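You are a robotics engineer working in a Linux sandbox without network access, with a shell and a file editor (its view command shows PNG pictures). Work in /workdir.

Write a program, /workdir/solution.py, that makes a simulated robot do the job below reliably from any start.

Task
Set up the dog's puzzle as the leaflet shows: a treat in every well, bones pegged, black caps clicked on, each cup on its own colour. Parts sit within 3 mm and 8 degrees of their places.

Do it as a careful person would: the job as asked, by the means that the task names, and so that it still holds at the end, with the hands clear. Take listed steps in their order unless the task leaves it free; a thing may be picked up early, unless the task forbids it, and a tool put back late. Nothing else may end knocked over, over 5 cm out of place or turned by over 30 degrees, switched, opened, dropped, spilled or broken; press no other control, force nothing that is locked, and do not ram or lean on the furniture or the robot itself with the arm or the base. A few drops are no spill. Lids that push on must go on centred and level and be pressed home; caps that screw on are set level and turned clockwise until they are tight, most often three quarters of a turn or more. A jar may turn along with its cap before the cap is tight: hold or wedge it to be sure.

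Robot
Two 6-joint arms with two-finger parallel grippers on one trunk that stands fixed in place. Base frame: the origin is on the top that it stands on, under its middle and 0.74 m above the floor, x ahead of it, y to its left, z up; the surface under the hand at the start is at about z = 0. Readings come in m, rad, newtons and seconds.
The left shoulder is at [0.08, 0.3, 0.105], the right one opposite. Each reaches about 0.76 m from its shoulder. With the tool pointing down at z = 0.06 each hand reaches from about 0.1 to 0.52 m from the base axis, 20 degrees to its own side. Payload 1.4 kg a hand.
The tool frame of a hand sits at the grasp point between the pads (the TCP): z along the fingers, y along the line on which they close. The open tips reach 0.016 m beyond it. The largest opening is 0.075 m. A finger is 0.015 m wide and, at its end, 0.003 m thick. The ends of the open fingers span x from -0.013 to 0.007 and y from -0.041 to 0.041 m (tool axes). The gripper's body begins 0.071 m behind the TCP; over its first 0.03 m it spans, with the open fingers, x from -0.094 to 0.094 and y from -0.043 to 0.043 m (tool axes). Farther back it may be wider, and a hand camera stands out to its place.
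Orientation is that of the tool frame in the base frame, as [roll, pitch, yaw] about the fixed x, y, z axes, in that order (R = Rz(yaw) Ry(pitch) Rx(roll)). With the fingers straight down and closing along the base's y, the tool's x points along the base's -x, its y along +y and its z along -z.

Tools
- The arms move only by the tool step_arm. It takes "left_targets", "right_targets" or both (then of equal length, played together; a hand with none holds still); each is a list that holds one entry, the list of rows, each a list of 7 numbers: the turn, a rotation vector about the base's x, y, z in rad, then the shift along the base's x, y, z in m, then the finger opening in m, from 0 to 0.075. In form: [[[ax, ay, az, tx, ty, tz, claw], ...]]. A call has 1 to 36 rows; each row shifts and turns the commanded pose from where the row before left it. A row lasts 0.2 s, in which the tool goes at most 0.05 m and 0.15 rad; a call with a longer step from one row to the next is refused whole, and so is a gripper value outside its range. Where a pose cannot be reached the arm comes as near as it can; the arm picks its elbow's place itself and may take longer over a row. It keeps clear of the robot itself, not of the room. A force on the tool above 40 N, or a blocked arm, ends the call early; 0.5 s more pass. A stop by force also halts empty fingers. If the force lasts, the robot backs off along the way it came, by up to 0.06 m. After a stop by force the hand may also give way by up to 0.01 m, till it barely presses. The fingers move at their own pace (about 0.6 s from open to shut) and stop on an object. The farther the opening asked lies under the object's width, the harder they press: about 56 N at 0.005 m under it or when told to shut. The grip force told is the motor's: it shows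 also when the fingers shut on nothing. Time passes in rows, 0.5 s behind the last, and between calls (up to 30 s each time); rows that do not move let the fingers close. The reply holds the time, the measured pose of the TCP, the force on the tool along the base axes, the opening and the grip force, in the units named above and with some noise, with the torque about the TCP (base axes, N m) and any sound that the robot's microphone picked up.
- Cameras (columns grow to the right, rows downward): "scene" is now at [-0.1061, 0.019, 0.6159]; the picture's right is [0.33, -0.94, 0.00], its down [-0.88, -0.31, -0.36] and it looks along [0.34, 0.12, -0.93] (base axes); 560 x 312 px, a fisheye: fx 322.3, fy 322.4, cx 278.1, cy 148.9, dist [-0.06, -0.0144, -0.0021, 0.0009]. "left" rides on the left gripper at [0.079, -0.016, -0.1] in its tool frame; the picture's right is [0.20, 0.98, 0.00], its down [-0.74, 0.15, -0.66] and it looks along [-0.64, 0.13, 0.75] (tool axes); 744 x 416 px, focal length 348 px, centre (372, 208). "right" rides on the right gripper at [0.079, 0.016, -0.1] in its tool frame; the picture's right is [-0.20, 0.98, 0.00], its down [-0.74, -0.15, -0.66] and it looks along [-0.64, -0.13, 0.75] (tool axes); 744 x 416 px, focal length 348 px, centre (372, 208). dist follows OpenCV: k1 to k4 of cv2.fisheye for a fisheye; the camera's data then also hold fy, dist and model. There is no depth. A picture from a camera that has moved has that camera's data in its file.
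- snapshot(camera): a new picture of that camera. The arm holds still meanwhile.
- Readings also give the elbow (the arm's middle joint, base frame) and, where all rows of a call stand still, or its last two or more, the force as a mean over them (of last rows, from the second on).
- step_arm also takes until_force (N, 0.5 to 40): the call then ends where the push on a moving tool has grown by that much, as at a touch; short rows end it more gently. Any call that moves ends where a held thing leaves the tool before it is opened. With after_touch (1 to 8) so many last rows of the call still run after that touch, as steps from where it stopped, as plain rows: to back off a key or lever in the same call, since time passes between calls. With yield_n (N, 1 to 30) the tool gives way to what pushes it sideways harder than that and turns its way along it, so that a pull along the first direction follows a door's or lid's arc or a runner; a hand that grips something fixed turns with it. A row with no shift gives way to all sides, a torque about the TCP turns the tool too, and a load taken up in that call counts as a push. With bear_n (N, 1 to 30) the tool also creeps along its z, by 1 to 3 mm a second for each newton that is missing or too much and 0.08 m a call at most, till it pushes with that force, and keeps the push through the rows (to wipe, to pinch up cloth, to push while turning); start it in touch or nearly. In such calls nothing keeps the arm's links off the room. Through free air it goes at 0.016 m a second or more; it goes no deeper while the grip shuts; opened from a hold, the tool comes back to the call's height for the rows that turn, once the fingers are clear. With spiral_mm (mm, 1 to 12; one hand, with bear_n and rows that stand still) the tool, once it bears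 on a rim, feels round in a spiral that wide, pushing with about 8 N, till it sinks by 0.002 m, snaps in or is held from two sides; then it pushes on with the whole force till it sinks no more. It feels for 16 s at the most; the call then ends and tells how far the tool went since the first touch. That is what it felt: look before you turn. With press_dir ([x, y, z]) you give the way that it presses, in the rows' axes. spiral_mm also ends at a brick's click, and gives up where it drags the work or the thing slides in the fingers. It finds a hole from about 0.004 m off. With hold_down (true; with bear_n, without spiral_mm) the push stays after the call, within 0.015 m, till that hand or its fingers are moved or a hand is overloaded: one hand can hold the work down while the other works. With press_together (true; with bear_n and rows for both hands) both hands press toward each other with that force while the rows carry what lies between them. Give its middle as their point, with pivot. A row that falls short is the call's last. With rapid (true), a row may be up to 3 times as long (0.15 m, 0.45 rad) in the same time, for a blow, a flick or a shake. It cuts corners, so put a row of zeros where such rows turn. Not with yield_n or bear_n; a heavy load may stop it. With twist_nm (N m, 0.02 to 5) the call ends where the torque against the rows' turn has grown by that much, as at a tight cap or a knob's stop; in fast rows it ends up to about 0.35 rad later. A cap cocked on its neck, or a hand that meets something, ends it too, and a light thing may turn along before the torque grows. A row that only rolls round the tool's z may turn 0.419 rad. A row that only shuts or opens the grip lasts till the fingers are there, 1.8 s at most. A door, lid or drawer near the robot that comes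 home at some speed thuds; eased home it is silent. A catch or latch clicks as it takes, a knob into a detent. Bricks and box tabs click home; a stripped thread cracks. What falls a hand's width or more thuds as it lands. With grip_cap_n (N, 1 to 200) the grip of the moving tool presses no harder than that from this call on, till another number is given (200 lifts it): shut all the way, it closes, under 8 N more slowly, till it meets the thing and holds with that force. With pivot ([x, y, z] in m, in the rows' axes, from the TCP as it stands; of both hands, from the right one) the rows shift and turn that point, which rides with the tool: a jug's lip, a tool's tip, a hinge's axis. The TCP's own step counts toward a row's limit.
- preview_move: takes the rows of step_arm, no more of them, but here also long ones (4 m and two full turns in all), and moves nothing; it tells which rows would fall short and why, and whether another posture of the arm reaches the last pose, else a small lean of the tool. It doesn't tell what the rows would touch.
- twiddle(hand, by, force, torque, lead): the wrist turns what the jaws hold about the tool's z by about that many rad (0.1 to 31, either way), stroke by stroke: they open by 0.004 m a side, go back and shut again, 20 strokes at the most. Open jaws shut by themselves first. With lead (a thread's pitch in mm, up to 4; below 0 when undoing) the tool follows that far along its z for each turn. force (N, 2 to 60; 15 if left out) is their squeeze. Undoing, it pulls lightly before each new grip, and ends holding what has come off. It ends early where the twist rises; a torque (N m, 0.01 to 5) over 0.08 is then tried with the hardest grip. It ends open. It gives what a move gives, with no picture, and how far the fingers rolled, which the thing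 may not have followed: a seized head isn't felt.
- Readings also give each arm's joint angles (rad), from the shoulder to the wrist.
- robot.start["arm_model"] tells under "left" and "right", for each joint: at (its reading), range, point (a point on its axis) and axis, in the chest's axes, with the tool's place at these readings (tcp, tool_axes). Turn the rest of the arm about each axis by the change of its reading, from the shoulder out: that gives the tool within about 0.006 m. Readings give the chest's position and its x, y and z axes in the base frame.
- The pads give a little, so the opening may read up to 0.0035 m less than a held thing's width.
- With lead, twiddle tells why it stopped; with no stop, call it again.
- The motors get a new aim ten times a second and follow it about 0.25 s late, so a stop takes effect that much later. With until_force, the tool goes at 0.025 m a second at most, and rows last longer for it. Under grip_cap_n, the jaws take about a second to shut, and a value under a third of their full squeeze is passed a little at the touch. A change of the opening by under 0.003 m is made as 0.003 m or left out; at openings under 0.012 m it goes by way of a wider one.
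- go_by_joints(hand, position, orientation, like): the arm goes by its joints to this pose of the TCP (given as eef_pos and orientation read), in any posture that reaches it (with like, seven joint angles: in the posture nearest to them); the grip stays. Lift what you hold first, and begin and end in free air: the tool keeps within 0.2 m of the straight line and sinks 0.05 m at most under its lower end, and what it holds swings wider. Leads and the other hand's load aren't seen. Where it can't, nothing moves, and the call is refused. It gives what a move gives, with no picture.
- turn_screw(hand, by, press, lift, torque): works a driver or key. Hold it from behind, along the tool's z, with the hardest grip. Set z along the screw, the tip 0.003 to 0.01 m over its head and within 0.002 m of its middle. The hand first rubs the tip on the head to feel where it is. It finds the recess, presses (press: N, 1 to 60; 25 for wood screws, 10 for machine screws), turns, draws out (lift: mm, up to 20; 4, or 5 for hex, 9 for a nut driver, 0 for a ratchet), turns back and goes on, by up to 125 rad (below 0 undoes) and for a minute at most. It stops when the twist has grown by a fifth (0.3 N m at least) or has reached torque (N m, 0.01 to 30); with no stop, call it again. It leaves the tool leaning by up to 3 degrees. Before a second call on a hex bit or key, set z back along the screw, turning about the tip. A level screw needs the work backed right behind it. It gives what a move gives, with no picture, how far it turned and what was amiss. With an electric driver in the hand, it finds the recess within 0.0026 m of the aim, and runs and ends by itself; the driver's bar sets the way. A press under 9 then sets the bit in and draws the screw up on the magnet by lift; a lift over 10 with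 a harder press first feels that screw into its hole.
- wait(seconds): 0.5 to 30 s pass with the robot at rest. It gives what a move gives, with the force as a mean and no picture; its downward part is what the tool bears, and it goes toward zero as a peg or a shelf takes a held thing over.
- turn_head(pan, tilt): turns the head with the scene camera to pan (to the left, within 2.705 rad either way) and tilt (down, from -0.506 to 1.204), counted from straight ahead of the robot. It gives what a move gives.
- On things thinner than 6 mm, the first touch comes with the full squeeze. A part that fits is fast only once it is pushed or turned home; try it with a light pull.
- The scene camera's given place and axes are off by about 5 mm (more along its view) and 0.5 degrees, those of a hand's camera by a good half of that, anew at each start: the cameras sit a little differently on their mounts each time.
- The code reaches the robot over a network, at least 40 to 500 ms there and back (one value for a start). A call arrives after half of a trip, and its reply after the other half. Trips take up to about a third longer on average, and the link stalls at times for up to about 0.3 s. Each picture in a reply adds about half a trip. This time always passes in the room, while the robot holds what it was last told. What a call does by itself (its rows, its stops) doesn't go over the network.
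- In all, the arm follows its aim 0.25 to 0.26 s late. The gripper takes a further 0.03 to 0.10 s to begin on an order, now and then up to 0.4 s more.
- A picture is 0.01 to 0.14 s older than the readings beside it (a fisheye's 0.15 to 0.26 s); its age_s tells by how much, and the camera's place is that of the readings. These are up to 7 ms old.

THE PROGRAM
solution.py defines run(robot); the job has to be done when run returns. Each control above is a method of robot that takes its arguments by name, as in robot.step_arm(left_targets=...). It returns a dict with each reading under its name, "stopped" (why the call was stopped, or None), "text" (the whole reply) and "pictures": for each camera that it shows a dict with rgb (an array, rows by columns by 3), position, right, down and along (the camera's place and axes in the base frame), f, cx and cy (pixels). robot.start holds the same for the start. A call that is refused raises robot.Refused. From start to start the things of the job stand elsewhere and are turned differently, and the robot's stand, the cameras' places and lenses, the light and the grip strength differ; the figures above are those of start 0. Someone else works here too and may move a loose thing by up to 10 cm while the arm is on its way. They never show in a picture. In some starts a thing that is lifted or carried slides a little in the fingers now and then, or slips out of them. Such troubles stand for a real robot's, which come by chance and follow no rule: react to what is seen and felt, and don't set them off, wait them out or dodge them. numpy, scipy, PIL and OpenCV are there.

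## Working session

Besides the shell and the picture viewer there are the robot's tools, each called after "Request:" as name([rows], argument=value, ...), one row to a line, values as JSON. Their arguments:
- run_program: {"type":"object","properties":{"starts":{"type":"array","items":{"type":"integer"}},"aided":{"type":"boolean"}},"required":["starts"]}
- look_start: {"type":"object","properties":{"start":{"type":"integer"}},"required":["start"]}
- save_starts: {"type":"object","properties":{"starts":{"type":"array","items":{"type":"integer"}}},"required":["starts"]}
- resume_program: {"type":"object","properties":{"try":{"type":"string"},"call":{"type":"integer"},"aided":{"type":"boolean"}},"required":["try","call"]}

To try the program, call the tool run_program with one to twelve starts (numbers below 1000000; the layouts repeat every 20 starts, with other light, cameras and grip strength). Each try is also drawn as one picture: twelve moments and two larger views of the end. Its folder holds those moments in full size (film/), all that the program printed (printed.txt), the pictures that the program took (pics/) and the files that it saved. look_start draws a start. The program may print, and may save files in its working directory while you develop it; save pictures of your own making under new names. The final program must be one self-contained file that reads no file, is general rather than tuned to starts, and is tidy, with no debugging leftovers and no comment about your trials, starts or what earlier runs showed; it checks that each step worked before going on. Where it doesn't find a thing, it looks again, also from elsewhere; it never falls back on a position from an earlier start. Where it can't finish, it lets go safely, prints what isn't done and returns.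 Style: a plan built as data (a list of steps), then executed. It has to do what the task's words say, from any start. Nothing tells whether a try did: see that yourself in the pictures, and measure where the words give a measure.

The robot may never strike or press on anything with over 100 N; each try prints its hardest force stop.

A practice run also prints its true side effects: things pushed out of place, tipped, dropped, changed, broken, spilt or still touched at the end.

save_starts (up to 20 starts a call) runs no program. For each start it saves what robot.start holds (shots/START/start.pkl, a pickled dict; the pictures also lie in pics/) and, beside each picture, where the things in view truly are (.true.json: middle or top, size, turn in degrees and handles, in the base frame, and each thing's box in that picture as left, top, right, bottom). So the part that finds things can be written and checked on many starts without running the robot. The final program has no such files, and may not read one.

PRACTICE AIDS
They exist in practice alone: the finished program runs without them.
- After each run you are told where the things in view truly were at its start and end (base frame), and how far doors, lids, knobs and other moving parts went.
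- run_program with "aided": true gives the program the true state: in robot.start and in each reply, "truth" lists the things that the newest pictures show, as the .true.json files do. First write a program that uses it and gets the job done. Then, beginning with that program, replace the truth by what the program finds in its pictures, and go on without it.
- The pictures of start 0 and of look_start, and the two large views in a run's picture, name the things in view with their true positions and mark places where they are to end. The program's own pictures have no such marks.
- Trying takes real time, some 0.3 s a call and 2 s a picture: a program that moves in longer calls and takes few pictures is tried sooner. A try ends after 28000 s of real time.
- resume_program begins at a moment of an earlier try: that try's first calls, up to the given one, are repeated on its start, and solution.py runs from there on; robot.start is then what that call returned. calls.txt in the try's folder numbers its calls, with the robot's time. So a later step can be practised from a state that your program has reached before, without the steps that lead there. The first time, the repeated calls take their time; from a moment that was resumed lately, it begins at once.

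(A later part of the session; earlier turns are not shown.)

```bash
cd /workdir; cat src/g_job.py | tail -n +361
```

```text
            view = arm.look()
            found = measure(view, part, 0.006 + 1.5 * part.doubt, self.table, self.board)
            if norm((found.pose[0] - part.pose[0])[:2]) > 0.004 + part.doubt:
                found = max(found, measure(view, found, 0.012, self.table, self.board), key=lambda fit: fit.score)
            keep('inspect', view, [found, part], self)  #D
            log('  seen', found.kind.name, '%.2f' % found.score, found.pose[0] * 1000, 'tilt %d' % np.degrees(found.tilt), 'moved', (found.pose[0] - part.pose[0]) * 1000)  #D
            as_before = (part.doubt < 0.004 and norm(found.pose[0] - part.pose[0]) < 0.008
                         and angle_between(found.pose[1][:, 2], part.pose[1][:, 2]) < 0.3)
            if found.score > self.SURE / (1 + 2 * as_before):
                part.pose, part.sag, part.score, part.doubt = found.pose, found.sag, 1.0, 0.002
                return
            self.in_vain.append((view.pose[0], part.pose[0]))
            if second or found.score < self.SURE / 2:
                self.refuted.append(part)
                self.loose.remove(part)
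                raise Trouble(f"the {part.kind.name} is not where it was seen")
            arm = self.face(part.pose[0])

    def approach(self, part, choose):
        """Looks at a part till the hand is just over the grasp of the move chosen for it. Gives that move, or None."""
        move = choose()
        if move and move.arm not in self.calibrated:
            self.use(move.arm)
            move = choose()
        for _ in range(5):
            if move:
                arm = move.arm
                self.use(arm)
                arm.opening = min(move.width + FINGER_PLAY + 2 * part.doubt, FULL_GAP)
                self.travel(arm, backed_off(move.take, RISE))
            else:
                arm = self.face(part.pose[0])
            self.inspect(arm, part)
            move = choose()
            if move is None:
                return None
            miss = difference(backed_off(move.take, RISE), move.arm.pose)
            if norm(miss[:3]) < 0.02 and norm(miss[3:]) < 0.35:
                return move
        raise Trouble(f"the looks at the {part.kind.name} don't agree")

    def make_room(self, part, step):
        """Moves aside a neighbour that keeps the hands from a part."""
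        neighbours = [other for other in self.loose
                      if other.firm and not overlap(part, other) and norm(other.pose[0] - part.pose[0]) < 0.2]
        for other in sorted(neighbours, key=lambda other: norm(other.pose[0] - part.pose[0]))[:5]:
            move = self.choose_move(part, step, other) and self.approach(other, lambda: self.move_aside(other, part))
            if move:
                self.take(move, other)
                self.set_down(move)
                return
        self.stuck.append(part)
        raise Trouble(f"no arm can move the {part.kind.name}")

    def take(self, move, part):
        """Grips a part, lifts it and sees how it sits in the fingers."""
        arm, self.move = move.arm, move
        log('  take', arm.hand, 'grasp', move.grasp, 'cost %.2f' % move.cost, 'q', arm.q)  #D
        arm.opening = move.width + FINGER_PLAY
        tool, pose = (shifted(pose, -Z * part.sag) for pose in (move.take, move.source.pose))
        arm.slide(backed_off(tool, 0.025))
        arm.settle(tool, within=0.0015)
        if norm(carry(tool, PAD) - carry(arm.pose, PAD)) > 0.007:
            arm.refused.append(arm.q)
            arm.adrift = True
            raise Trouble(f"the {arm.hand} hand doesn't get down to the {part.kind.name}")
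        position, axes = chain(inverse(arm.pose), pose)
        self.loose.remove(part)
        arm.set_fingers(0.0, rows=5, grip_cap_n=part.kind.squeeze)
        log('  grip gap %.1f' % (arm.gap * 1000), 'in hand', position * 1000, arm.reply[arm.hand + '_finger_force'])  #D
        if not move.width - 0.005 < arm.gap < move.width + 0.003:
            raise Trouble(f"the fingers missed the {part.kind.name}")
        planned = chain(inverse(move.take), move.source.pose)[1]
        arm.held = Part(part.kind, (position * [1, 0, 1], about_y(turn_of(axes @ planned.T)[1]) @ planned))
        arm.rise(RISE)
        self.look_at_held(arm, arm.look())

    def release(self, arm, rise=RISE, width=0.0):
        arm.held = None
        arm.set_fingers(max(arm.gap, width) + FINGER_PLAY)
        arm.rise(rise)

    def look_at_held(self, arm, view):
        """Measures how the part sits in the fingers. Tells whether it made it out."""
        found = measure_held(view, arm.calibration.mount, arm.held)
        keep('held', view, [Part(found.kind, chain(arm.pose, found.pose)), Part(found.kind, chain(arm.pose, arm.held.pose))], self)  #D
        d = difference(found.pose, arm.held.pose); log('  held %.2f' % found.score, d[:3] * 1000, np.degrees(d[3:]))  #D
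        if found.score > 0.25:
            arm.held = found
        return found.score > 0.25

    def tool_for(self, arm, pose):
        """The tool pose that gives the held part a pose; a round part keeps its spin."""
        axes = arm.pose[1] @ arm.held.pose[1]
        axes = swing(axes[:, 2], pose[1][:, 2]) @ axes if arm.held.kind.round else pose[1]
        return chain((pose[0], axes), inverse(arm.held.pose))

    def set_down(self, move):
        """Leaves the held part at a stopover; higher than planned if it has slid down in the fingers."""
        arm, kind = move.arm, move.arm.held.kind
        self.travel(arm, shifted(move.leave, Z * RISE))
        self.look_at_held(arm, arm.look())
        lowest = carry(chain(move.leave, arm.held.pose), kind.shape.corners)[:, 2].min()
        tool = shifted(move.leave, Z * max(move.goal.floor - lowest, -0.001))
        arm.slide(shifted(tool, Z * 0.015))
        arm.settle(tool, within=0.0015)
        part = Part(kind, move.goal.rest, 1.0, 0.005)
        self.loose.append(part)
        self.release(arm)
        return part

    def board_in(self, view, covered=None):
        """The board as a hand camera's view shows it, but for what a part covers."""
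        view = self.without_parts(view)
        if covered:
            view.hide(carry(covered.pose, covered.kind.shape.corners), margin=4)
        fit = fit_board(view, self.outline, self.board, spread(0.003, 0.003, 0.0015, 0.006, 0.006, 0.015), 16)
        d = difference(fit.pose, self.board); log('  board %.2f %d' % (fit.score, fit.count), d[:3] * 1000, np.degrees(d[3:]))  #D
        keep('board', view, [(self.outline, fit.pose)], self)  #D
        if fit.score < 0.25:
            raise Trouble("the board is not where it was seen")
        return fit.pose

    def seated_in(self, view, step, board):
        """The fit of a part that should be on its seat."""
        shape, seat, view = step.kind.shape, self.seat(step, board), self.without_parts(view, step)

        def outline(eye):
            samples = shape(eye)
            return samples[samples[:, 2] > shape.low[2] + step.sunk - 1e-4]

        if step.kind.round:
            shifts, scores = search_shifts(view, outline, seat, 24)
            start = view.on_plane(view.project(seat[0]) + shifts[scores.argmax()], seat[0][2]), seat[1]
        else:
            start = max(((seat[0], about_z(yaw) @ seat[1]) for yaw in np.arange(-0.36, 0.37, 0.03)),
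                        key=lambda pose: search_shifts(view, outline, pose, 2)[1].max())
        fit = max((fit_outline([view], outline, pose, spread(0.002, 0.002, 0.001, 0.01, 0.01, 0.1), (8, 5, 3, 2, 2))
                   for pose in (seat, start)), key=lambda fit: fit.score)
        d = difference(fit.pose, seat); log('  seated', step.name, '%.2f %d' % (fit.score, fit.count), d[:3] * 1000, np.degrees(d[3:]))  #D
        keep('after', view, [Part(step.kind, fit.pose)], self)  #D
        return fit

    def line_up(self, arm, step, tries):
        """Brings the held part just over its seat.

        Gives the tool's pose with the part on the seat, and how far that seat is off where it is on a turned bone.
        """
        inward = unit((arm_base(arm.hand) - self.seat(step)[0]) * [1, 1, 0]) * step.inward * (1, 2, 0, 3)[tries]
        for look in range(3 if step.push else 1):
            view = arm.look()
            board = self.board_in(view, Part(step.kind, chain(arm.pose, arm.held.pose)))
            if step.kind in CUPS.values():
                view.hide_line(carry(board, step.seat * [1, 1, 0] + RING_RADIUS * level(np.arange(48) * np.pi / 24)))
            if not self.look_at_held(arm, view) and tries > 1:
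                raise Trouble(f"the {step.kind.name} can't be made out in the fingers")
            view.hide(carry(chain(arm.pose, arm.held.pose), step.kind.shape.corners), margin=3)
            seat = wanted = self.seat(step, board)
            if step.bone:
                bone = self.seated_in(view, step.bone, board)
                if bone.score < 0.25:
                    raise Trouble(f"{step.bone.name} is not in its place")
                seat = carry(bone.pose, step.seat - step.bone.seat), board[1]
                wanted = bone.pose[0] + board[1] @ (step.seat - step.bone.seat), board[1]
            tool, tip = self.tool_for(arm, seat), carry(arm.held.pose, -Z * step.kind.half)
            if norm(difference(tool, arm.pose)[3:]) > 0.3:
                raise Trouble(f"the {step.kind.name} has swung in the fingers")
            miss = norm((carry(tool, tip) + inward - carry(arm.pose, tip))[:2])
            log('  miss %.1f' % (miss * 1000))  #D
            if look and miss < 0.001:
                break
            arm.settle(shifted(tool, Z * (step.entry + 0.003) + inward), tip, within=0.0007 if step.push else 0.0012)
        return tool, (wanted[0] - seat[0]) * [1, 1, 0]

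    def insert(self, arm, step, tool, offset):
        """Takes the held part down to its seat. Tells whether it got there."""
        def short():
            return (arm.pose[0] - tool[0])[2] - step.fall

        def bear(force, *more, **options):
            log('   short', difference(arm.pose, tool)[:3] * 1000)  #D
            arm.bear(force, min(int(max(short(), 0.008) / 0.002) + 3, 36), *more, **options)
            log('   then ', difference(arm.pose, tool)[:3] * 1000)  #D

        if not step.push:
            arm.slide(shifted(tool, Z * step.fall), pace=0.003)
            return short() < 0.003
        arm.heard = ""
        bear(min(step.push, 4.0))
        if short() > max(step.entry - 0.004, 0.0045):
            if step.kind in CUPS.values():
                return False
            bear(8.0, spiral_mm=4)
            if short() > step.entry - 0.005:
                return False
        if short() > 0.004 and norm(offset) > 0.001:
            bear(3.0, offset + 0.003 * unit(offset))
        if step.kind is CAP:
            for force in (step.push, step.push + 8.0):
                if "snap" not in arm.heard and short() > -0.006 and norm((arm.pose[0] - tool[0])[:2]) < 0.005:
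                    bear(force)
            bear(1.0)
            step.snapped = "snap" in arm.heard
            return step.snapped
        if short() > 0.0035:
            bear(step.push + 3.0)
        return short() < 0.0035 and norm((arm.pose[0] - tool[0] - offset)[:2]) < 0.006

    def check(self, arm, step):
        """Whether the hand's camera shows the step's part on its seat."""
        view, seat = arm.look(), self.seat(step)
        self.in_vain.append((view.pose[0], seat[0]))
        if step.kind is TREAT:
            board = self.board_in(view)
            for post in POSTS:
                view.hide(carry(board, post + turned((6, 0), (6, 37)).reshape(-1, 3)), margin=1)
            keep('after', view, [Part(TREAT, self.seat(step, board))], self)  #D
            return well_is_filled(view, self.seat(step, board), board[0][2] + step.seat[2] + step.entry - TREAT.half)
        board = self.board_in(view, Part(step.kind, seat))
        fit = self.seated_in(view, step, board)
        miss = difference(fit.pose, self.seat(step, board))
        in_place = norm(miss[:2]) < 0.004 and abs(miss[2]) < 0.0035 and (step.kind.round or abs(miss[5]) < 0.25)
        return fit.score > 0.27 and in_place

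    def put(self, move, step):
        """Carries the held part to its seat, puts it in, lets go and has a look."""
        arm, leave, step.placed = move.arm, move.leave, False
        if norm(difference(chain(move.take, arm.held.pose), move.source.pose)[3:]) > 0.14:
            as_held = Grasps(step.kind, [(*inverse(arm.held.pose), move.width, 0.0)])
            leave = self.goal(step, move.goal.room, as_held).tool(arm, 0)
        if leave is None:
            raise Trouble(f"the {step.kind.name} sits askew in the fingers")
        self.travel(arm, shifted(leave, Z * move.goal.rise))
        for tries in range(4):
            tool, offset = self.line_up(arm, step, tries)
            if self.insert(arm, step, tool, offset):
                break
            arm.rise(tool[0][2] + step.entry + HOVER - arm.pose[0][2])
        else:
            raise Trouble(f"the {step.kind.name} doesn't go in")
        step.placed = True
        self.release(arm, 0.02)
        step.done = self.check(arm, step)
        arm.rise(0.02)
        step.done = step.done or self.check(self.face(self.seat(step)[0]), step)
        if not step.done:
            raise Trouble(f"the {step.kind.name} is not on its seat")

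    # Going through the plan

    def carry_out(self, step):
        keep('step', step, None, self)  #D
        if self.move and self.move.goal.step is step and step.kind is not CAP or step.snapped:
            step.done = self.check(self.face(self.seat(step)[0]), step)
            if step.done:
                return
        part = self.choose_part(step)
        for _ in range(6):
            move = self.approach(part, lambda: self.choose_move(part, step))
            if move is None:
                self.make_room(part, step)
                continue
            self.take(move, part)
            if move.goal.step:
                return self.put(move, step)
            part = self.set_down(move)
        raise Trouble(f"the {step.kind.name} doesn't come to lie handily")

    def let_go(self):
        """Frees the hands; a part that is still held is set down at a free spot."""
        for arm in self.arms:
            if arm.opening == 0 and (arm.held is None or arm.gap < self.move.width - 0.006):
                self.release(arm, 0.03, self.move.width)
            if arm.adrift:
                arm.rise(0.03)
            if arm.held:
                grasp, part = self.move.grasp, Part(arm.held.kind, chain(arm.pose, arm.held.pose))
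                stops = sorted(self.stopovers(part, self.room()), key=lambda stop: stop[0].costs(arm)[grasp] + stop[2])
                moves = (Move(arm, grasp, self.move.source, leave) for leave, _, _ in stops)
                move = next((move for move in moves if move.leave is not None), None)
                if move is None:
                    raise Trouble(f"there is no free spot for the {part.kind.name}")
                self.set_down(move)

    def lower_and_let_go(self):
        """The last resort for a part that found no free spot: down till it touches, and open."""
        for arm in self.arms:
            if arm.held:
                arm.bear(2.0, 36)
                self.release(arm)

    def attempt(self, step=None):
        """Carries out a step, or just gets its bearings; looks and tries again where that goes wrong."""
        for _ in range(self.ATTEMPTS):
            try:
                if self.stale:
                    self.let_go()
                    self.survey(thorough=self.table is None)
                if step:
                    self.carry_out(step)
                else:
                    self.search(KIT)
                return True
            except (Trouble, self.robot.Refused) as trouble:
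                print(f"{step.name if step else 'survey'}: {trouble}")
                self.stale = True
                self.troubles = getattr(self, 'troubles', 0) + 1  #D
                if self.troubles > MOST_TROUBLES: return False  #D
        return False

    def run(self):
        if self.attempt():
            all(self.attempt(step) for step in self.plan if not step.done)
        left = [step.name for step in self.plan if not step.done]
        if left or not self.plan:
            print("Not done:", ", ".join(left) or "everything")
        parkings = [partial(self.park, arm) for arm in self.arms]
        for tidy_up in (self.let_go, self.let_go, self.lower_and_let_go, *parkings):
            try:
                tidy_up()
            except (Trouble, self.robot.Refused) as trouble:
                print(f"While clearing the hands: {trouble}")


def run(robot):
    Job(robot).run()
```

```bash
cd /workdir; cat src/e_room.py src/c_arm.py
```

```text
# ------------------------------------------------------------------------------- keeping clear

def strewn(corners, spacing):
    """Points along a chain of corners."""
    corners = np.array(corners, float)
    return np.vstack([np.linspace(a, b, int(norm(b - a) / spacing) + 2) for a, b in zip(corners, corners[1:])])


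SHADOW_ROOM = 0.004     # the least room that is reckoned round a thing which may not be there
FAR_TIP, FAR_KINK = BACK_TIP * [0, 1, 1] - X * 0.0079, BACK_KINK * [0, 1, 1] - X * 0.029
FINGER_POINTS = np.vstack([strewn(edge, 0.008) for edge in (
    [PAD_ROOT_NEAR, PAD_TIP_NEAR, PAD_TIP_FAR, PAD_ROOT_FAR],
    [BACK_HEEL, BACK_ROOT, BACK_KINK, BACK_TIP, FAR_TIP, FAR_KINK, BACK_ROOT - X * 0.058, BACK_HEEL - X * 0.065],
    [(BACK_TIP + FAR_TIP) / 2, (BACK_KINK + FAR_KINK) / 2, BACK_ROOT - X * 0.03])])
BODY_POINTS = np.array([*product(np.linspace(-0.094, 0.01, 6), np.linspace(-0.06, 0.06, 6), [-0.071]),
                        *product([-0.102], np.linspace(-0.06, 0.06, 5), [-0.06]),
                        *product((-0.096, -0.044, 0.012), (-0.06, 0.0, 0.06), [-0.1]),
                        *product((0.062, 0.096), (-0.032, 0.0, 0.032), (-0.087, -0.122)),
                        *product((-0.09, 0.03), (-0.04, 0.04), (-0.16, -0.2))])


def finger_points(gap):
    return np.vstack([on_finger(FINGER_POINTS, side, gap) for side in (1, -1)])


def hand_points(gap):
    return np.vstack([finger_points(gap), BODY_POINTS])


def to_segment(points, a, b):
    along = np.clip((points - a) @ (b - a) / ((b - a) @ (b - a)), 0, 1)
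    return norm(points - a - along[..., None] * (b - a))


def outside(*excesses):
    """Distance to a solid from how far a point lies beyond each of its bounds; below 0 inside."""
    return np.sqrt(sum(np.maximum(e, 0) ** 2 for e in excesses)) + np.minimum(np.maximum.reduce(excesses), 0)


def to_box(points, box):
    return outside(*(np.abs(carry(inverse(box[0]), points)) - box[1]).T)


@dataclass
class Room:
    """What stands in the way: columns (as of a part), boxes (pose, half sizes), rods (a, b, radius), and the mat."""
    columns: np.ndarray
    boxes: list
    rods: list = ()
    mat: tuple = None

    def distances(self, points, floor=0.0, reach=0.04):
        """How far each point is from the nearest thing but the mat; columns beyond the reach may be left out."""
        nearest = points[:, 2] - floor
        for box in self.boxes:
            nearest = np.minimum(nearest, to_box(points, box))
        for a, b, radius in self.rods:
            nearest = np.minimum(nearest, to_segment(points, a, b) - radius)
        radii = reach + self.columns[:, 2:3]
        near = self.columns[((self.columns[:, :2] + radii > points[:, :2].min(0))
                             & (self.columns[:, :2] - radii < points[:, :2].max(0))).all(1)]
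        low = points[:, 2] < near[:, 3].max(initial=-1) + reach
        if low.any():
            x, y, z = points[low].T[:, :, None]
            gaps = outside(np.hypot(x - near[:, 0], y - near[:, 1]) - near[:, 2], z - near[:, 3])
            gaps = np.where(near[:, 4], gaps, np.maximum(gaps, SHADOW_ROOM))
            nearest[low] = np.minimum(nearest[low], gaps.min(1))
        return nearest


TRUNK = Room(np.array([[0, 0, 0.048, 0.048, True]] + [[*arm_base(hand)[:2], 0.03, 0.1, True] for hand in SIDE]),
             [((arm_base(hand) * [1, 1, 0], np.eye(3)), np.array([0.033, 0.102, 0.054])) for hand in SIDE],
             [(np.array([0.016, 0.0, 0.05]), np.array([-0.192, 0.0, 0.5]), 0.024)]
             + [(arm_base(hand) + Z * 0.02, arm_base(hand) + Z * 0.03, 0.04) for hand in SIDE])
SHELL_POINTS = {hand: np.array([*product(np.linspace(-0.091, 0, 7), np.linspace(-0.061, 0.061, 5), (-0.06, -0.1)),
                                *product((0.074, 0.091), np.array([-0.03, -0.018, -0.007]) * side, (-0.105, -0.133)),
                                *product((-0.088, -0.035), (-0.04, 0.04), (-0.13, -0.16, -0.2))])
                for hand, side in SIDE.items()}


def room_to_spare(room, arm, q, points):
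    """The distances from points of the tool to the room and the trunk, and to the mat."""
    points = carry(arm.calibration.tool(q), points)
    return np.minimum(room.distances(points), TRUNK.distances(points, floor=-1)), to_box(points, room.mat)


def room_to_itself(hand, q, gap):
    """How far the hand is from where the robot, which goes by its readings, keeps it clear of itself."""
    pose, (base, shoulder, elbow, *_), axes = links(hand, q)
    points = carry(pose, np.vstack([finger_points(gap), SHELL_POINTS[hand]]))
    inner = 0.019 * np.cross(axes[1], unit(elbow - shoulder))
    return min(TRUNK.distances(points, floor=-1).min() - 0.006,
               to_segment(points, shoulder + inner, elbow + inner).min() - 0.034,
               norm(points - (0.35 * base + 0.65 * shoulder + Z * 0.0245)).min() - 0.048)
# ----------------------------------------------------------------------------------- the arms

class Trouble(Exception):
    """A step went wrong in a way that another look and another try may mend."""


class NoWay(Trouble):
    """An arm can't get somewhere; it hasn't moved."""


class Calibration:
    """Where an arm's tool truly is, from its readings.

    The unknowns are the joints' zero errors, their sag under gravity, the hand camera's mount,
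    and how far the board lies from where it is taken to be.
    """
    ZERO, SAG, MOUNT, STAND = slice(0, 6), slice(6, 12), slice(12, 18), slice(18, 21)
    USUAL = np.concatenate([np.zeros(6), [0, 0.0012, 0.003, 0.008, 0.012, 0], np.zeros(9)])
    PRIOR = spread(*[0.03] * 6, 1e-5, 0.001, 0.003, 0.008, 0.015, 0.005,
                   *[0.003] * 3, *[0.005] * 3, 0.008, 0.008, 0.0008)
    SCATTER = np.diag([0.0004] * 3 + [0.0015] * 3) ** 2

    def __init__(self, hand):
        self.hand = hand
        self.values = self.USUAL.copy()
        self.information = self.PRIOR
        self.sightings = []
        self.mount_seen = []

    @property
    def mount(self):
        return nudged(CAMERA_MOUNT[self.hand], self.values[self.MOUNT])

    def joint_errors(self, q):
        return self.values[self.ZERO] + self.values[self.SAG] * gravity_torques(self.hand, q)

    def tool(self, q):
        return shifted(forward(self.hand, q + self.joint_errors(q)), self.values[self.STAND])

    def joints(self, pose):
        """The readings at which the tool truly has this pose."""
        q = solve_joints(self.hand, shifted(pose, -self.values[self.STAND]))
        return q - self.joint_errors(q - self.values[self.ZERO])

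    def slopes(self, q):
        """How the camera's pose changes with each unknown."""
        by_joint = jacobian(self.hand, q, self.mount[0])
        by_mount = np.kron(np.eye(2), self.tool(q)[1])
        return np.hstack([by_joint, by_joint * gravity_torques(self.hand, q), by_mount, np.eye(6, 3)])

    def update(self):
        for _ in range(3):
            lhs, rhs = self.PRIOR.copy(), self.PRIOR @ (self.USUAL - self.values)
            for mount, doubt in self.mount_seen:
                weight = np.linalg.inv(doubt)
                lhs[self.MOUNT, self.MOUNT] += weight
                rhs[self.MOUNT] += weight @ difference(mount, self.mount)
            for q, camera, doubt in self.sightings:
                miss = difference(camera, chain(self.tool(q), self.mount))
                rows, weight = self.slopes(q), np.linalg.inv(doubt + self.SCATTER)
                weight /= (1 + miss @ weight @ miss / 40) ** (len(self.sightings) > 5)
                lhs += rows.T @ weight @ rows
                rhs += rows.T @ weight @ miss
            self.values = self.values + np.linalg.solve(lhs, rhs)
            self.information = lhs


class Arm:
    """Moves one arm to true poses. Friction leaves each joint behind its aim, so the aim leads."""
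    LIMIT_MARGIN = 0.04

    def __init__(self, robot, hand):
        self.robot, self.hand = robot, hand
        self.calibration = Calibration(hand)
        self.lead = np.array([[-0.009, -0.022, -0.019, -0.014, -0.012, -0.011],
                              [0.009, 0.017, 0.013, 0.012, 0.013, 0.011]])
        self.opening = FULL_GAP
        self.gains = 1.0        # the camera's white balance
        self.held = None
        self.heard = ""
        self.adrift = False     # whether a push or a stop has left the aim unknown
        self.refused = []       # postures that it couldn't get to
        self.read(robot.start)
        self.aim = self.q.copy()

    def read(self, reply):
        axes = Rotation.from_euler("xyz", reply[f"{self.hand}_orientation"]).as_matrix()
        q = solve_joints(self.hand, (np.array(reply[f"{self.hand}_eef_pos"]), axes))
        self.q = np.delete(reply[f"{self.hand}_joint angles"], 2) if np.isnan(q).any() else q
        self.gap = reply[f"{self.hand}_finger_gap"]
        self.force = np.array(reply[f"{self.hand}_force"])  #D
        self.heard += str(reply.get("heard", ""))
        self.reply = reply

    @property
    def pose(self):
        return self.calibration.tool(self.q)

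    def joints(self, pose, spare=0.0):
        """The readings for a true pose, or None where it is out of reach."""
        q = self.calibration.joints(pose)
        return q if joint_margins(q).min() > self.LIMIT_MARGIN + spare else None

    def play(self, rows, **options):
        """Plays rows of a shift and a turn each."""
        for first in range(0, len(rows), 36):
            call = [[float(v) for v in (*row[3:], *row[:3], self.opening)] for row in rows[first:first + 36]]
            self.read(self.robot.step_arm(**{f"{self.hand}_targets": [call]}, **options))
            if self.reply["stopped"] or "out of reach" in self.reply["text"]:
                self.adrift = True
                self.refused += [self.q] * ("out of reach" in self.reply["text"])
                raise Trouble(f"the {self.hand} arm stopped: {self.reply['stopped'] or 'out of reach'}")

    def send(self, aims):
        """Plays joint aims, one a row."""
        poses = [forward(self.hand, q) for q in [self.aim, *aims]]
        rows = []
        for a, b in zip(poses, poses[1:]):
            step = difference(b, a)
            pieces = int(np.ceil(max(norm(step[:3]) / 0.048, norm(step[3:]) / 0.145, 1e-9)))
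            rows += [step / pieces] * pieces
        self.play(rows)
        self.aim = np.array(aims[-1])

    def follow(self, path):
        """Goes through joint readings, one a row, and leaves each aim where friction holds the joint best."""
        start, aim, at, aims = self.q, self.aim, self.q, []
        sense, travel = np.zeros(6), np.zeros(6)
        needed = np.ptp([start, *path], axis=0) > 0.0015
        for q in path:
            moves = needed & (np.abs(q - at) > 0.0008)
            new_sense = np.where(moves, np.sign(q - at), sense)
            travel = np.where(new_sense == sense, travel, 0) + moves * np.abs(q - at)
            sense = new_sense
            lead = np.where(sense > 0, self.lead[1], self.lead[0])
            if not aims:
                aims.append(np.where(moves, at + 0.7 * lead, aim))
            aim = np.where(moves, q + lead, aim)
            at = np.where(moves, q, at)
            aims.append(aim)
        self.send(aims + [aim] * 4 + [at + self.lead.mean(0)])
        for j in np.flatnonzero(travel > 0.0008):
            side = int(sense[j] > 0)
            lead = np.clip((aim[j] - self.q[j]) * sense[j], 0.002, 0.045) * sense[j]
            self.lead[side, j] += 0.6 * (lead - self.lead[side, j])

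    def sweep(self, stops):
        """Goes by its joints through the stops, easing in and out."""
        stops = np.array([self.q, *stops])
        lengths = [max(norm(difference(forward(self.hand, a), forward(self.hand, b))[:3]) / 0.035,
                       np.abs(a - b).max() / 0.11, 1e-3) for a, b in zip(stops, stops[1:])]
        marks = np.concatenate([[0], np.cumsum(lengths)])
        count = int(np.ceil(marks[-1])) + 2
        pace = np.minimum(np.minimum(np.arange(count) + 0.7, np.arange(count)[::-1] + 0.4), 2)
        at = np.cumsum(pace) / pace.sum() * marks[-1]
        self.follow(np.stack([np.interp(at, marks, stops[:, j]) for j in range(6)], 1))

    def slide(self, pose, pace=0.008):
        """Goes in a straight line to a true pose, at pace metres a row."""
        start = self.pose
        step = difference(pose, start)
        count = int(np.ceil(max(norm(step[:3]) / pace, norm(step[3:]) / 0.08, 1e-9)))
        path = [self.calibration.joints(nudged(start, step * part)) for part in np.arange(1, count + 1) / count]
        if joint_margins(np.array(path)).min() < 0.02:
            raise Trouble(f"a pose is out of the {self.hand} arm's reach")
        self.follow(path)

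    def settle(self, pose, point=PAD, within=0.0005):
        """Slides to a true pose, and trims the joints that best bring a point of the tool home."""
        weights = np.array([1, 1, 0.6, 0.07, 0.07, 0.05])
        if norm(difference(pose, self.pose) * weights) > 0.002:
            self.slide(pose)
        for _ in range(3):
            miss = difference(chain(pose, (point, np.eye(3))), chain(self.pose, (point, np.eye(3)))) * weights
            log('   settle', miss[:3] / weights[:3] * 1000, np.degrees(miss[3:] / weights[3:]))  #D
            slopes, options = jacobian(self.hand, self.q, point) * weights[:, None], []
            for chosen in np.array(list(product((0, 1), repeat=6))):
                change = np.linalg.lstsq(slopes * chosen, miss, rcond=1e-3)[0]
                scatter = norm(slopes.T) * chosen * (0.0016 + 0.1 * np.abs(change))
                options.append((norm(np.append(miss - slopes @ change, scatter)), change))
            left, change = min(options, key=lambda option: option[0])
            if norm(miss) < within or left > 0.9 * norm(miss):
                return
            self.follow([self.q + change])

    def as_read(self, shift):
        """A true shift of the tool, as the readings would tell it."""
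        slopes = jacobian(self.hand, self.q + self.calibration.joint_errors(self.q))
        return jacobian(self.hand, self.q) @ np.linalg.solve(slopes, np.append(shift, np.zeros(3)))

    def bear(self, force, rows, sideways=np.zeros(3), **options):
        """Lets the tool creep straight down till it pushes with the force."""
        self.adrift = True
        try:
            self.play([self.as_read(sideways) / rows] * rows, bear_n=force,
                      press_dir=self.as_read(-Z)[:3].tolist(), **options)
        except Trouble as trouble:
            log('   bear:', trouble)  #D
            if "spiral_mm" not in options:
                raise
        log('   bear', force, options, self.force, self.reply['text'].split('head pan, tilt')[1].split('\n', 1)[1:])  #D

    def rise(self, height):
        """Goes straight up. If the aim is unknown, it is then set afresh."""
        if not self.adrift:
            return self.slide(shifted(self.pose, Z * height))
        goal = self.pose[0][2] + height
        with suppress(Trouble):
            for _ in range(3):
                left = goal - self.pose[0][2]
                if left > 0.006:
                    rows = int(left / 0.008) + 2
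                    self.play([self.as_read(Z * (left + 0.006)) / rows] * rows)
        self.aim = self.q + self.lead.mean(0)
        position, axes = forward(self.hand, self.aim)
        self.read(self.robot.go_by_joints(hand=self.hand, position=position.tolist(),
                                          orientation=Rotation.from_matrix(axes).as_euler("xyz").tolist(),
                                          like=list(self.reply[f"{self.hand}_joint angles"])))
        self.adrift = False
        log('   resync', 'short %.1f' % ((goal - self.pose[0][2]) * 1000), self.lead.ravel() * 1000)  #D

    def set_fingers(self, opening, rows=3, **options):
        self.opening = float(np.clip(opening, 0, FULL_GAP))
        self.play([np.zeros(6)] * rows, **options)

    def look(self):
        picture = self.robot.snapshot(camera=self.hand)["pictures"][self.hand]
        view = View(picture, chain(self.pose, self.calibration.mount)).balanced(self.gains)
        hide_fingers(view, self.pose, self.gap)
        return view

    def fit_mount(self, view):
        """Learns the camera's mount from where the empty fingers show in a view."""
        own = copy(view)
        own.pose, own.hidden = self.calibration.mount, np.zeros_like(view.hidden)
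        fit = fit_outline([own], finger_outline(self.gap), ORIGIN, spread(*[0.004] * 3, *[0.005] * 3), (12, 8, 5, 3, 2))
        if fit.score > 0.35:
            self.calibration.mount_seen.append(camera_seen(own, fit, ORIGIN))
            self.calibration.update()
        return fit
```

```bash
cd /workdir; cat src/b_vision.py
```

```text
# ------------------------------------------------------------------------ pictures and colours

# name: (middle hue, hue half-width, saturation range, brightness range)
COLOURS = {
    "blue": (211, 18, (0.22, 1.1), (0.10, 1.1)),
    "green": (128, 28, (0.28, 1.1), (0.08, 1.1)),
    "red": (1, 15, (0.33, 1.1), (0.12, 1.1)),
    "yellow": (50, 9, (0.36, 1.1), (0.12, 1.1)),
    "purple": (272, 26, (0.22, 1.1), (0.10, 1.1)),
    "orange": (24, 9, (0.62, 1.1), (0.15, 1.1)),
    "glossy orange": (22, 11, (0.3, 1.1), (0.1, 1.1)),
    "tan": (38, 9, (0.30, 0.90), (0.12, 1.1)),
    "biscuit": (37, 7.5, (0.33, 0.68), (0.12, 1.1)),
    "marrow": (6, 18, (0.30, 1.1), (0.08, 0.70)),
    "white": (0, 999, (-1, 0.22), (0.42, 1.1)),
    "ivory": (0, 999, (-1, 0.25), (0.27, 1.1)),
    "black": (0, 999, (-1, 0.30), (-1, 0.36)),
    "glossy black": (0, 999, (-1, 0.58), (-1, 0.38)),
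    "grey": (0, 999, (-1, 0.28), (-1, 0.52)),
    "dark": (0, 999, (-1, 1.1), (-1, 0.42)),
    "warm": (32, 18, (0.2, 1.1), (0.12, 1.1)),
    "wood": (30, 11, (0.16, 0.72), (0.12, 1.1)),
    "neutral": (0, 999, (-1, 0.25), (0.14, 1.1)),
    "any": (0, 999, (-1, 1.1), (-1, 1.1)),
}
COLOUR_INDEX = {name: i for i, name in enumerate(COLOURS)}
COLOUR_TABLE = np.array([[h, w, *s, *v] for h, w, s, v in COLOURS.values()], np.float32)
# By how much a part differs in hue, saturation and log brightness from a ground of a like colour.
CONTRASTS = {"white": (np.inf, np.inf, 0.3), "ivory": (np.inf, np.inf, 0.3),
             "black": (np.inf, np.inf, -0.5), "glossy black": (np.inf, np.inf, -0.3),
             "tan": (6, 0.2, np.inf), "biscuit": (6, 0.2, np.inf), "glossy orange": (-12, 0.25, np.inf)}
CONTRAST = np.array([CONTRASTS.get(name, (np.inf,) * 3) for name in COLOURS], np.float32)
CLEAR_STEP = np.array([{"tan": 8, "glossy black": 11}.get(name, 14) for name in COLOURS], np.float32)


def to_hsv(rgb):
    return cv2.cvtColor(np.float32(rgb).reshape(1, -1, 3) / 255, cv2.COLOR_RGB2HSV).reshape(rgb.shape)


def likeness(hsv, colour):
    """How well colours match a named colour (or an array of colour numbers), from 0 to 1."""
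    row = COLOUR_TABLE[COLOUR_INDEX[colour] if isinstance(colour, str) else colour]
    hue, width, s_low, s_high, v_low, v_high = np.moveaxis(row, -1, 0)
    h, s, v = np.moveaxis(hsv, -1, 0)
    inside = np.minimum.reduce([(width - np.abs((h - hue + 180) % 360 - 180)) / 6, (s - s_low) / 0.1,
                                (s_high - s) / 0.1, (v - v_low) / 0.1, (v_high - v) / 0.1])
    return np.clip(inside + 0.5, 0, 1)


def sample(image, pixels):
    flat = np.float32(pixels).reshape(-1, pixels.shape[-2], 2)
    values = cv2.remap(image, flat, None, cv2.INTER_LINEAR, borderMode=cv2.BORDER_REPLICATE)
    return values.reshape(pixels.shape[:-1] + image.shape[2:])


class View:
    """A picture, the pose of its camera, and a mask of the pixels that the robot hides."""

    def __init__(self, picture, pose=None):
        self.rgb = cv2.GaussianBlur(np.float32(picture["rgb"]), (0, 0), 0.6)
        self.hsv = to_hsv(self.rgb)
        axes = np.array([picture["right"], picture["down"], picture["along"]]).T
        self.pose = pose or (np.array(picture["position"]), turn(turn_of(axes)))
        self.focal = np.array([picture["f"], picture.get("fy", picture["f"])])
        self.centre = np.array([picture["cx"], picture["cy"]]) - 0.5
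        self.fisheye = [*picture["dist"][::-1], 1.0] if "dist" in picture else None
        self.hidden = np.zeros(self.rgb.shape[:2], np.uint8)

    def project(self, points):
        local = (np.asarray(points) - self.pose[0]) @ self.pose[1]
        if self.fisheye is None:
            scale = 1 / np.maximum(local[..., 2], 0.005)
        else:
            radius = norm(local[..., :2]) + 1e-9
            angle = np.minimum(np.arctan2(radius, local[..., 2]), 1.5)
            scale = angle * np.polyval(self.fisheye, angle**2) / radius
        return local[..., :2] * scale[..., None] * self.focal + self.centre

    def on_plane(self, pixels, height):
        """Where the rays through pixels meet a level plane."""
        flat = (np.asarray(pixels, float) - self.centre) / self.focal
        if self.fisheye is not None:
            angle = radius = norm(flat) + 1e-9
            for _ in range(8):
                angle = radius / np.polyval(self.fisheye, angle**2)
            flat = flat * (np.tan(angle) / radius)[..., None]
        rays = np.concatenate([flat, np.ones_like(flat[..., :1])], -1) @ self.pose[1].T
        return self.pose[0] + rays * (height - self.pose[0][2]) / np.minimum(rays[..., 2:], -0.05)

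    def seen_from(self, pose):
        """A copy with another pose and a mask of its own."""
        other = copy(self)
        other.pose, other.hidden = pose, self.hidden.copy()
        return other

    def balanced(self, gains):
        """A copy with the colour channels scaled."""
        other = self.seen_from(self.pose)
        other.rgb = self.rgb * np.float32(gains)
        other.hsv = to_hsv(other.rgb)
        return other

    def hide(self, points, margin=0):
        """Masks the hull of the points."""
        hull = cv2.convexHull(np.int32(np.clip(self.project(points), -5000, 5000).round()))
        cv2.fillConvexPoly(self.hidden, hull, 1)
        if margin:
            cv2.polylines(self.hidden, [hull], True, 1, 2 * margin)

    def hide_line(self, points):
        """Masks a closed line."""
        cv2.polylines(self.hidden, [np.int32(np.clip(self.project(points), -5000, 5000).round())], True, 1, 3)

    def shows(self, pixels, border=4):
        size = np.array(self.hidden.shape[::-1])
        column, row = np.moveaxis(np.clip(pixels.round(), 0, size - 1).astype(int), -1, 0)
        return ((pixels >= border) & (pixels < size - border)).all(-1) & (self.hidden[row, column] == 0)


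# ------------------------------------------------------------------------------ outline fitting

def edge(points, tangents, outward, inner, outer="any"):
    """Outline samples: point, tangent, outward direction, and the colours inside and outside."""
    columns = np.broadcast_arrays(points, tangents, outward)
    colours = np.tile([COLOUR_INDEX[inner], COLOUR_INDEX[outer]], (len(points), 1))
    return np.hstack([*columns, colours])


def line(a, b, outward, count, inner, outer="any"):
    a, b = np.array(a, float), np.array(b, float)
    points = a + np.outer((np.arange(count) + 0.5) / count, b - a)
    return edge(points, unit(b - a), np.array(outward, float), inner, outer)


def circle(centre, radius, count, inner, outer="any"):
    outward = level((np.arange(count) + 0.5) * 2 * np.pi / count)
    return edge(np.array(centre) + radius * outward, np.cross(Z, outward), outward, inner, outer)


def behind_column(points, eye, foot, radius, height):
    """Which points an upright cylinder hides from the eye."""
    rays = eye - points
    offset = points[:, :2] - foot[:2]
    a, b = (rays[:, :2] ** 2).sum(1) + 1e-12, (rays[:, :2] * offset).sum(1)
    root = b**2 - a * ((offset**2).sum(1) - radius**2)
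    half = np.sqrt(np.maximum(root, 0))
    enter, leave = np.maximum((-b - half) / a, 0), (-b + half) / a
    return ((root > 0) & (leave > 0) & (points[:, 2] + enter * rays[:, 2] < foot[2] + height)
            & (points[:, 2] + leave * rays[:, 2] > foot[2]))


def cast(view, outline, pose):
    """The samples of an outline that a view shows: points, pixels, outward normals, colours."""
    samples = outline(carry(inverse(pose), view.pose[0]))
    points = carry(pose, samples[:, :3])
    pixels = view.project(points)
    along, out = (view.project(points + 1e-4 * samples[:, i:i + 3] @ pose[1].T) - pixels for i in (3, 6))
    normals = unit(along[:, ::-1] * [1, -1])
    normals *= np.where((normals * out).sum(1) < 0, -1, 1)[:, None]
    seen = view.shows(pixels)
    return points[seen], pixels[seen], normals[seen], samples[seen, 9:].astype(int)


def stands_out(inside, outside, colour, strict=0.6):
    """How well a colour passes for that of a part which stands out from its ground, from 0 to 1."""
    change = inside - outside
    change[..., 2] = np.log((inside[..., 2] + 0.02) / (outside[..., 2] + 0.02))
    contrast = np.clip((change / CONTRAST[colour]).sum(-1), -0.5, 1)
    return likeness(inside, colour) * np.maximum(1 - strict * likeness(outside, colour) * (1 - contrast), 0)


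def edge_strength(before, after, inside, outside, colours):
    """Colour step between two sides of an edge, and how well the sides have the right colours."""
    inner, outer = colours[:, :1], colours[:, 1:]
    match = np.where(outer == COLOUR_INDEX["any"], stands_out(inside, outside, inner),
                     likeness(inside, inner) * likeness(outside, outer))
    return norm(after - before), match


def find_edges(view, pixels, normals, colours, reach):
    """How far along its normal each sample's edge lies, and how clear it is (0 to 1)."""
    offsets = np.arange(-reach - 3.5, reach + 3.6, 0.5)
    across = pixels[:, None] + normals[:, None] * offsets[:, None]
    rgb = sample(view.rgb, across)
    hsv = to_hsv(rgb)
    step, match = edge_strength(rgb[:, 3:-7], rgb[:, 7:-3], hsv[:, :-10], hsv[:, 10:], colours)
    offsets = offsets[5:-5]
    peak = np.zeros(step.shape, bool)
    peak[:, 1:-1] = (step[:, 1:-1] >= step[:, :-2]) & (step[:, 1:-1] > step[:, 2:])
    clear = peak * view.shows(across[:, 5:-5], border=0) * match * step**2 / (step**2 + CLEAR_STEP[colours[:, :1]] ** 2)
    best = np.clip((clear * step**0.3 * np.exp(-0.5 * (offsets / reach) ** 2)).argmax(1), 2, len(offsets) - 3)
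    rows = np.arange(len(best))
    a, b, c = (step[rows, best + i] for i in (-2, 0, 2))
    fine = np.clip((a - c) / (2 * np.minimum(a - 2 * b + c, -1e-6)), -1, 1)
    return offsets[best] + fine, clear[rows, best]


@dataclass
class Fit:
    pose: tuple
    score: float = 0.0
    count: int = 0
    information: np.ndarray = None


def spread(*sigmas):
    """The information matrix of independent errors."""
    return np.diag(1 / np.array(sigmas, float) ** 2)


def fit_outline(views, outline, pose, information, reaches, prior=None):
    """Moves a pose till the outline lies on the edges in the views, held loosely to a prior."""
    prior = prior or pose
    fit = Fit(pose)
    for reach in reaches:
        rows, offsets, clear = [], [], []
        for view in views:
            points, pixels, normals, colours = cast(view, outline, pose)
            if len(points):
                offset, clarity = find_edges(view, pixels, normals, colours, reach)
                slope = np.stack([((view.project(points + 1e-5 * a) - pixels) * normals).sum(1) / 1e-5
                                  for a in (X, Y, Z)], 1)
                rows.append(np.hstack([slope, np.cross(points - pose[0], slope)]))
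                offsets.append(offset)
                clear.append(clarity)
        if sum(map(len, rows)) < 10:
            return Fit(pose)
        rows, offsets, clear = np.vstack(rows), np.concatenate(offsets), np.concatenate(clear)
        step = np.zeros(6)
        for width in (reach / 2, reach / 3, reach / 4):
            weights = clear / (1 + ((offsets - rows @ step) / width) ** 2) / max(1.0, reach / 3) ** 2
            seen = (rows.T * weights) @ rows
            step = np.linalg.solve(seen + information,
                                   (rows.T * weights) @ offsets - information @ difference(pose, prior))
        pose = nudged(pose, step)
        agree = clear * np.exp(-0.5 * ((offsets - rows @ step) / 0.8) ** 2)
        fit = Fit(pose, agree.mean(), len(agree), seen)
    return fit


def camera_seen(view, fit, truth):
    """The camera's true pose and its covariance, from the fit of a thing whose pose is known."""
    camera = chain(truth, chain(inverse(fit.pose), view.pose))
    lever = np.eye(6)
    lever[:3, 3:] = np.cross(np.eye(3), camera[0] - truth[0]).T
    return camera, lever @ np.linalg.inv(fit.information + np.eye(6)) @ lever.T


def search_shifts(view, outline, pose, span, stride=2.0):
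    """Scores the outline at shifts within span pixels; gives the shifts and their scores."""
    _, pixels, normals, colours = cast(view, outline, pose)
    steps = np.arange(-span, span + 0.1, stride)
    shifts = np.stack(np.meshgrid(steps, steps), -1).reshape(-1, 2)
    if len(pixels) < 10:
        return shifts, np.zeros(len(shifts))
    thin = slice(None, None, 1 + len(pixels) // 160)
    depth = np.clip(norm(pixels.std(0)) / 5, 1.3, 2.5)
    pixels, normals, colours = pixels[thin, None] + shifts, normals[thin, None], colours[thin]
    before, after = (sample(view.rgb, pixels + side * normals) for side in (-depth, depth))
    step, match = edge_strength(before, after, to_hsv(before), to_hsv(after), colours)
    seen = view.shows(pixels)
    return shifts, (seen * match * step**2 / (step**2 + 25.0**2)).sum(0) / (0.7 * seen.sum(0) + 0.3 * len(seen))


# ------------------------------------------------------------------------- the board and the hand

MAT_TOP, BOARD_TOP = 0.009, 0.039
MAT_GREY = np.array([0.9, 1.0, 0.97])
BOARD_HALF = np.array([0.09, 0.14])
RINGS = [np.array([-0.052, y, 0.0]) for y in (0.102, 0.034, -0.034, -0.102)]
POSTS = [np.array([0.052, y, 0.0]) for y in (0.068, -0.068)]
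BONE_WELLS = [post + Y * side for post in POSTS for side in (0.036, -0.036)]
PEG_HOLES = [post - X * 0.032 for post in POSTS]
RING_RADIUS, COLLAR_RADIUS, COLLAR_HEIGHT = 0.026, 0.0175, 0.0074
WELL_RADIUS, HOLE_RADIUS, CHAMFER = 0.01258, 0.00435, 0.00125
POST_RADIUS, POST_HEIGHT = 0.0051, 0.036
CUP_COLOURS = ("purple", "yellow", "red", "green")


def board_outline(ring_colours):
    def outline(eye):
        parts = []
        for ring, colour in zip(RINGS, ring_colours):
            rim = circle(ring + Z * 0.0001, RING_RADIUS, 48, colour, "blue")
            parts.append(rim[~behind_column(rim[:, :3], eye, ring, COLLAR_RADIUS + 0.001, COLLAR_HEIGHT + 0.001)])
        holes = [(well, WELL_RADIUS, 32) for well in BONE_WELLS] + [(hole, HOLE_RADIUS, 16) for hole in PEG_HOLES]
        for centre, radius, count in holes:
            rim = circle(centre, radius, count, "dark", "blue")
            rays = eye - rim[:, :3]
            near = (rays * rim[:, 6:9]).sum(1) > rays[:, 2]
            rim[:, :3] += CHAMFER * np.where(near[:, None], rim[:, 6:9], -Z)
            parts.append(rim)
        for post in POSTS:
            for side in (-1, 1):
                out = level(heading(eye - post) + side * np.arccos(min(POST_RADIUS / norm((eye - post)[:2]), 1)))
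                foot = post + POST_RADIUS * out
                parts.append(line(foot + Z * 0.002, foot + Z * (POST_HEIGHT - 0.003), out, 14, "white"))
        corners = [np.append(BOARD_HALF * signs, 0) for signs in ((1, 1), (-1, 1), (-1, -1), (1, -1))]
        for a, b in zip(corners, corners[1:] + corners[:1]):
            parts.append(line(a, b, np.cross(b - a, Z), 40, "blue"))
        return np.vstack(parts)
    return outline


# Corners of a finger in the tool frame; y counts outward from its pad.
PAD_TIP_NEAR, PAD_TIP_FAR = np.array([0.0052, 0.0005, TIP]), np.array([-0.0079, 0.0005, TIP])
PAD_ROOT_NEAR, PAD_ROOT_FAR = np.array([0.0052, 0.0005, -0.0395]), np.array([-0.0478, 0.0005, -0.0395])
BACK_TIP, BACK_KINK = np.array([0.0052, 0.0033, TIP]), np.array([0.0067, 0.0073, -0.0129])
BACK_ROOT, BACK_HEEL = np.array([0.0067, 0.0225, -0.0495]), np.array([0.0067, 0.026, -0.07])
CAMERA_MOUNT = {"left": (np.array([0.079, -0.016, -0.1]), turn([-0.5996, -0.488, 1.3036])),
                "right": (np.array([0.079, 0.016, -0.1]), turn([-0.5147, -0.6322, 1.6899]))}


def on_finger(points, side, gap):
    return (np.array(points) + Y * gap / 2) * [1, side, 1]


def finger_outline(gap):
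    def outline(eye):
        parts = []
        for side in (1, -1):
            edges = [(BACK_TIP, BACK_KINK, Y, 12), (BACK_KINK, BACK_ROOT, Y, 20), (PAD_TIP_NEAR, BACK_TIP, Z, 3)]
            if side * eye[1] < gap / 2 - 0.002:
                edges += [(PAD_TIP_FAR, PAD_ROOT_FAR, -X, 24), (PAD_TIP_FAR, PAD_TIP_NEAR, Z, 6)]
            else:
                edges += [(PAD_TIP_NEAR, PAD_ROOT_NEAR, -Y, 24)]
            for a, b, outward, count in edges:
                trim = unit(b - a) * 0.001 + (b - a) * 0.05
                a, b = on_finger([a + trim, b - trim - (b - a) * 0.08 * (count > 12)], side, gap)
                parts.append(line(a, b, outward * [1, side, 1], count, "grey"))
        return np.vstack(parts)
    return outline


def hide_fingers(view, pose, gap):
    far_kink = BACK_KINK * [0, 1, 1] - X * 0.025
    end = [PAD_TIP_NEAR, PAD_TIP_FAR, BACK_TIP, BACK_KINK, far_kink, PAD_ROOT_NEAR, PAD_ROOT_FAR]
    root = [BACK_KINK, far_kink, BACK_ROOT, BACK_HEEL, PAD_ROOT_FAR, PAD_ROOT_NEAR - Z * 0.04]
    for side, piece in product((1, -1), (end, root)):
        view.hide(carry(pose, on_finger(piece, side, gap)), margin=2)
    view.hide(carry(pose, list(product((0.007, -0.06), (-0.06, 0.06), (-0.06, -0.09)))), margin=2)
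```

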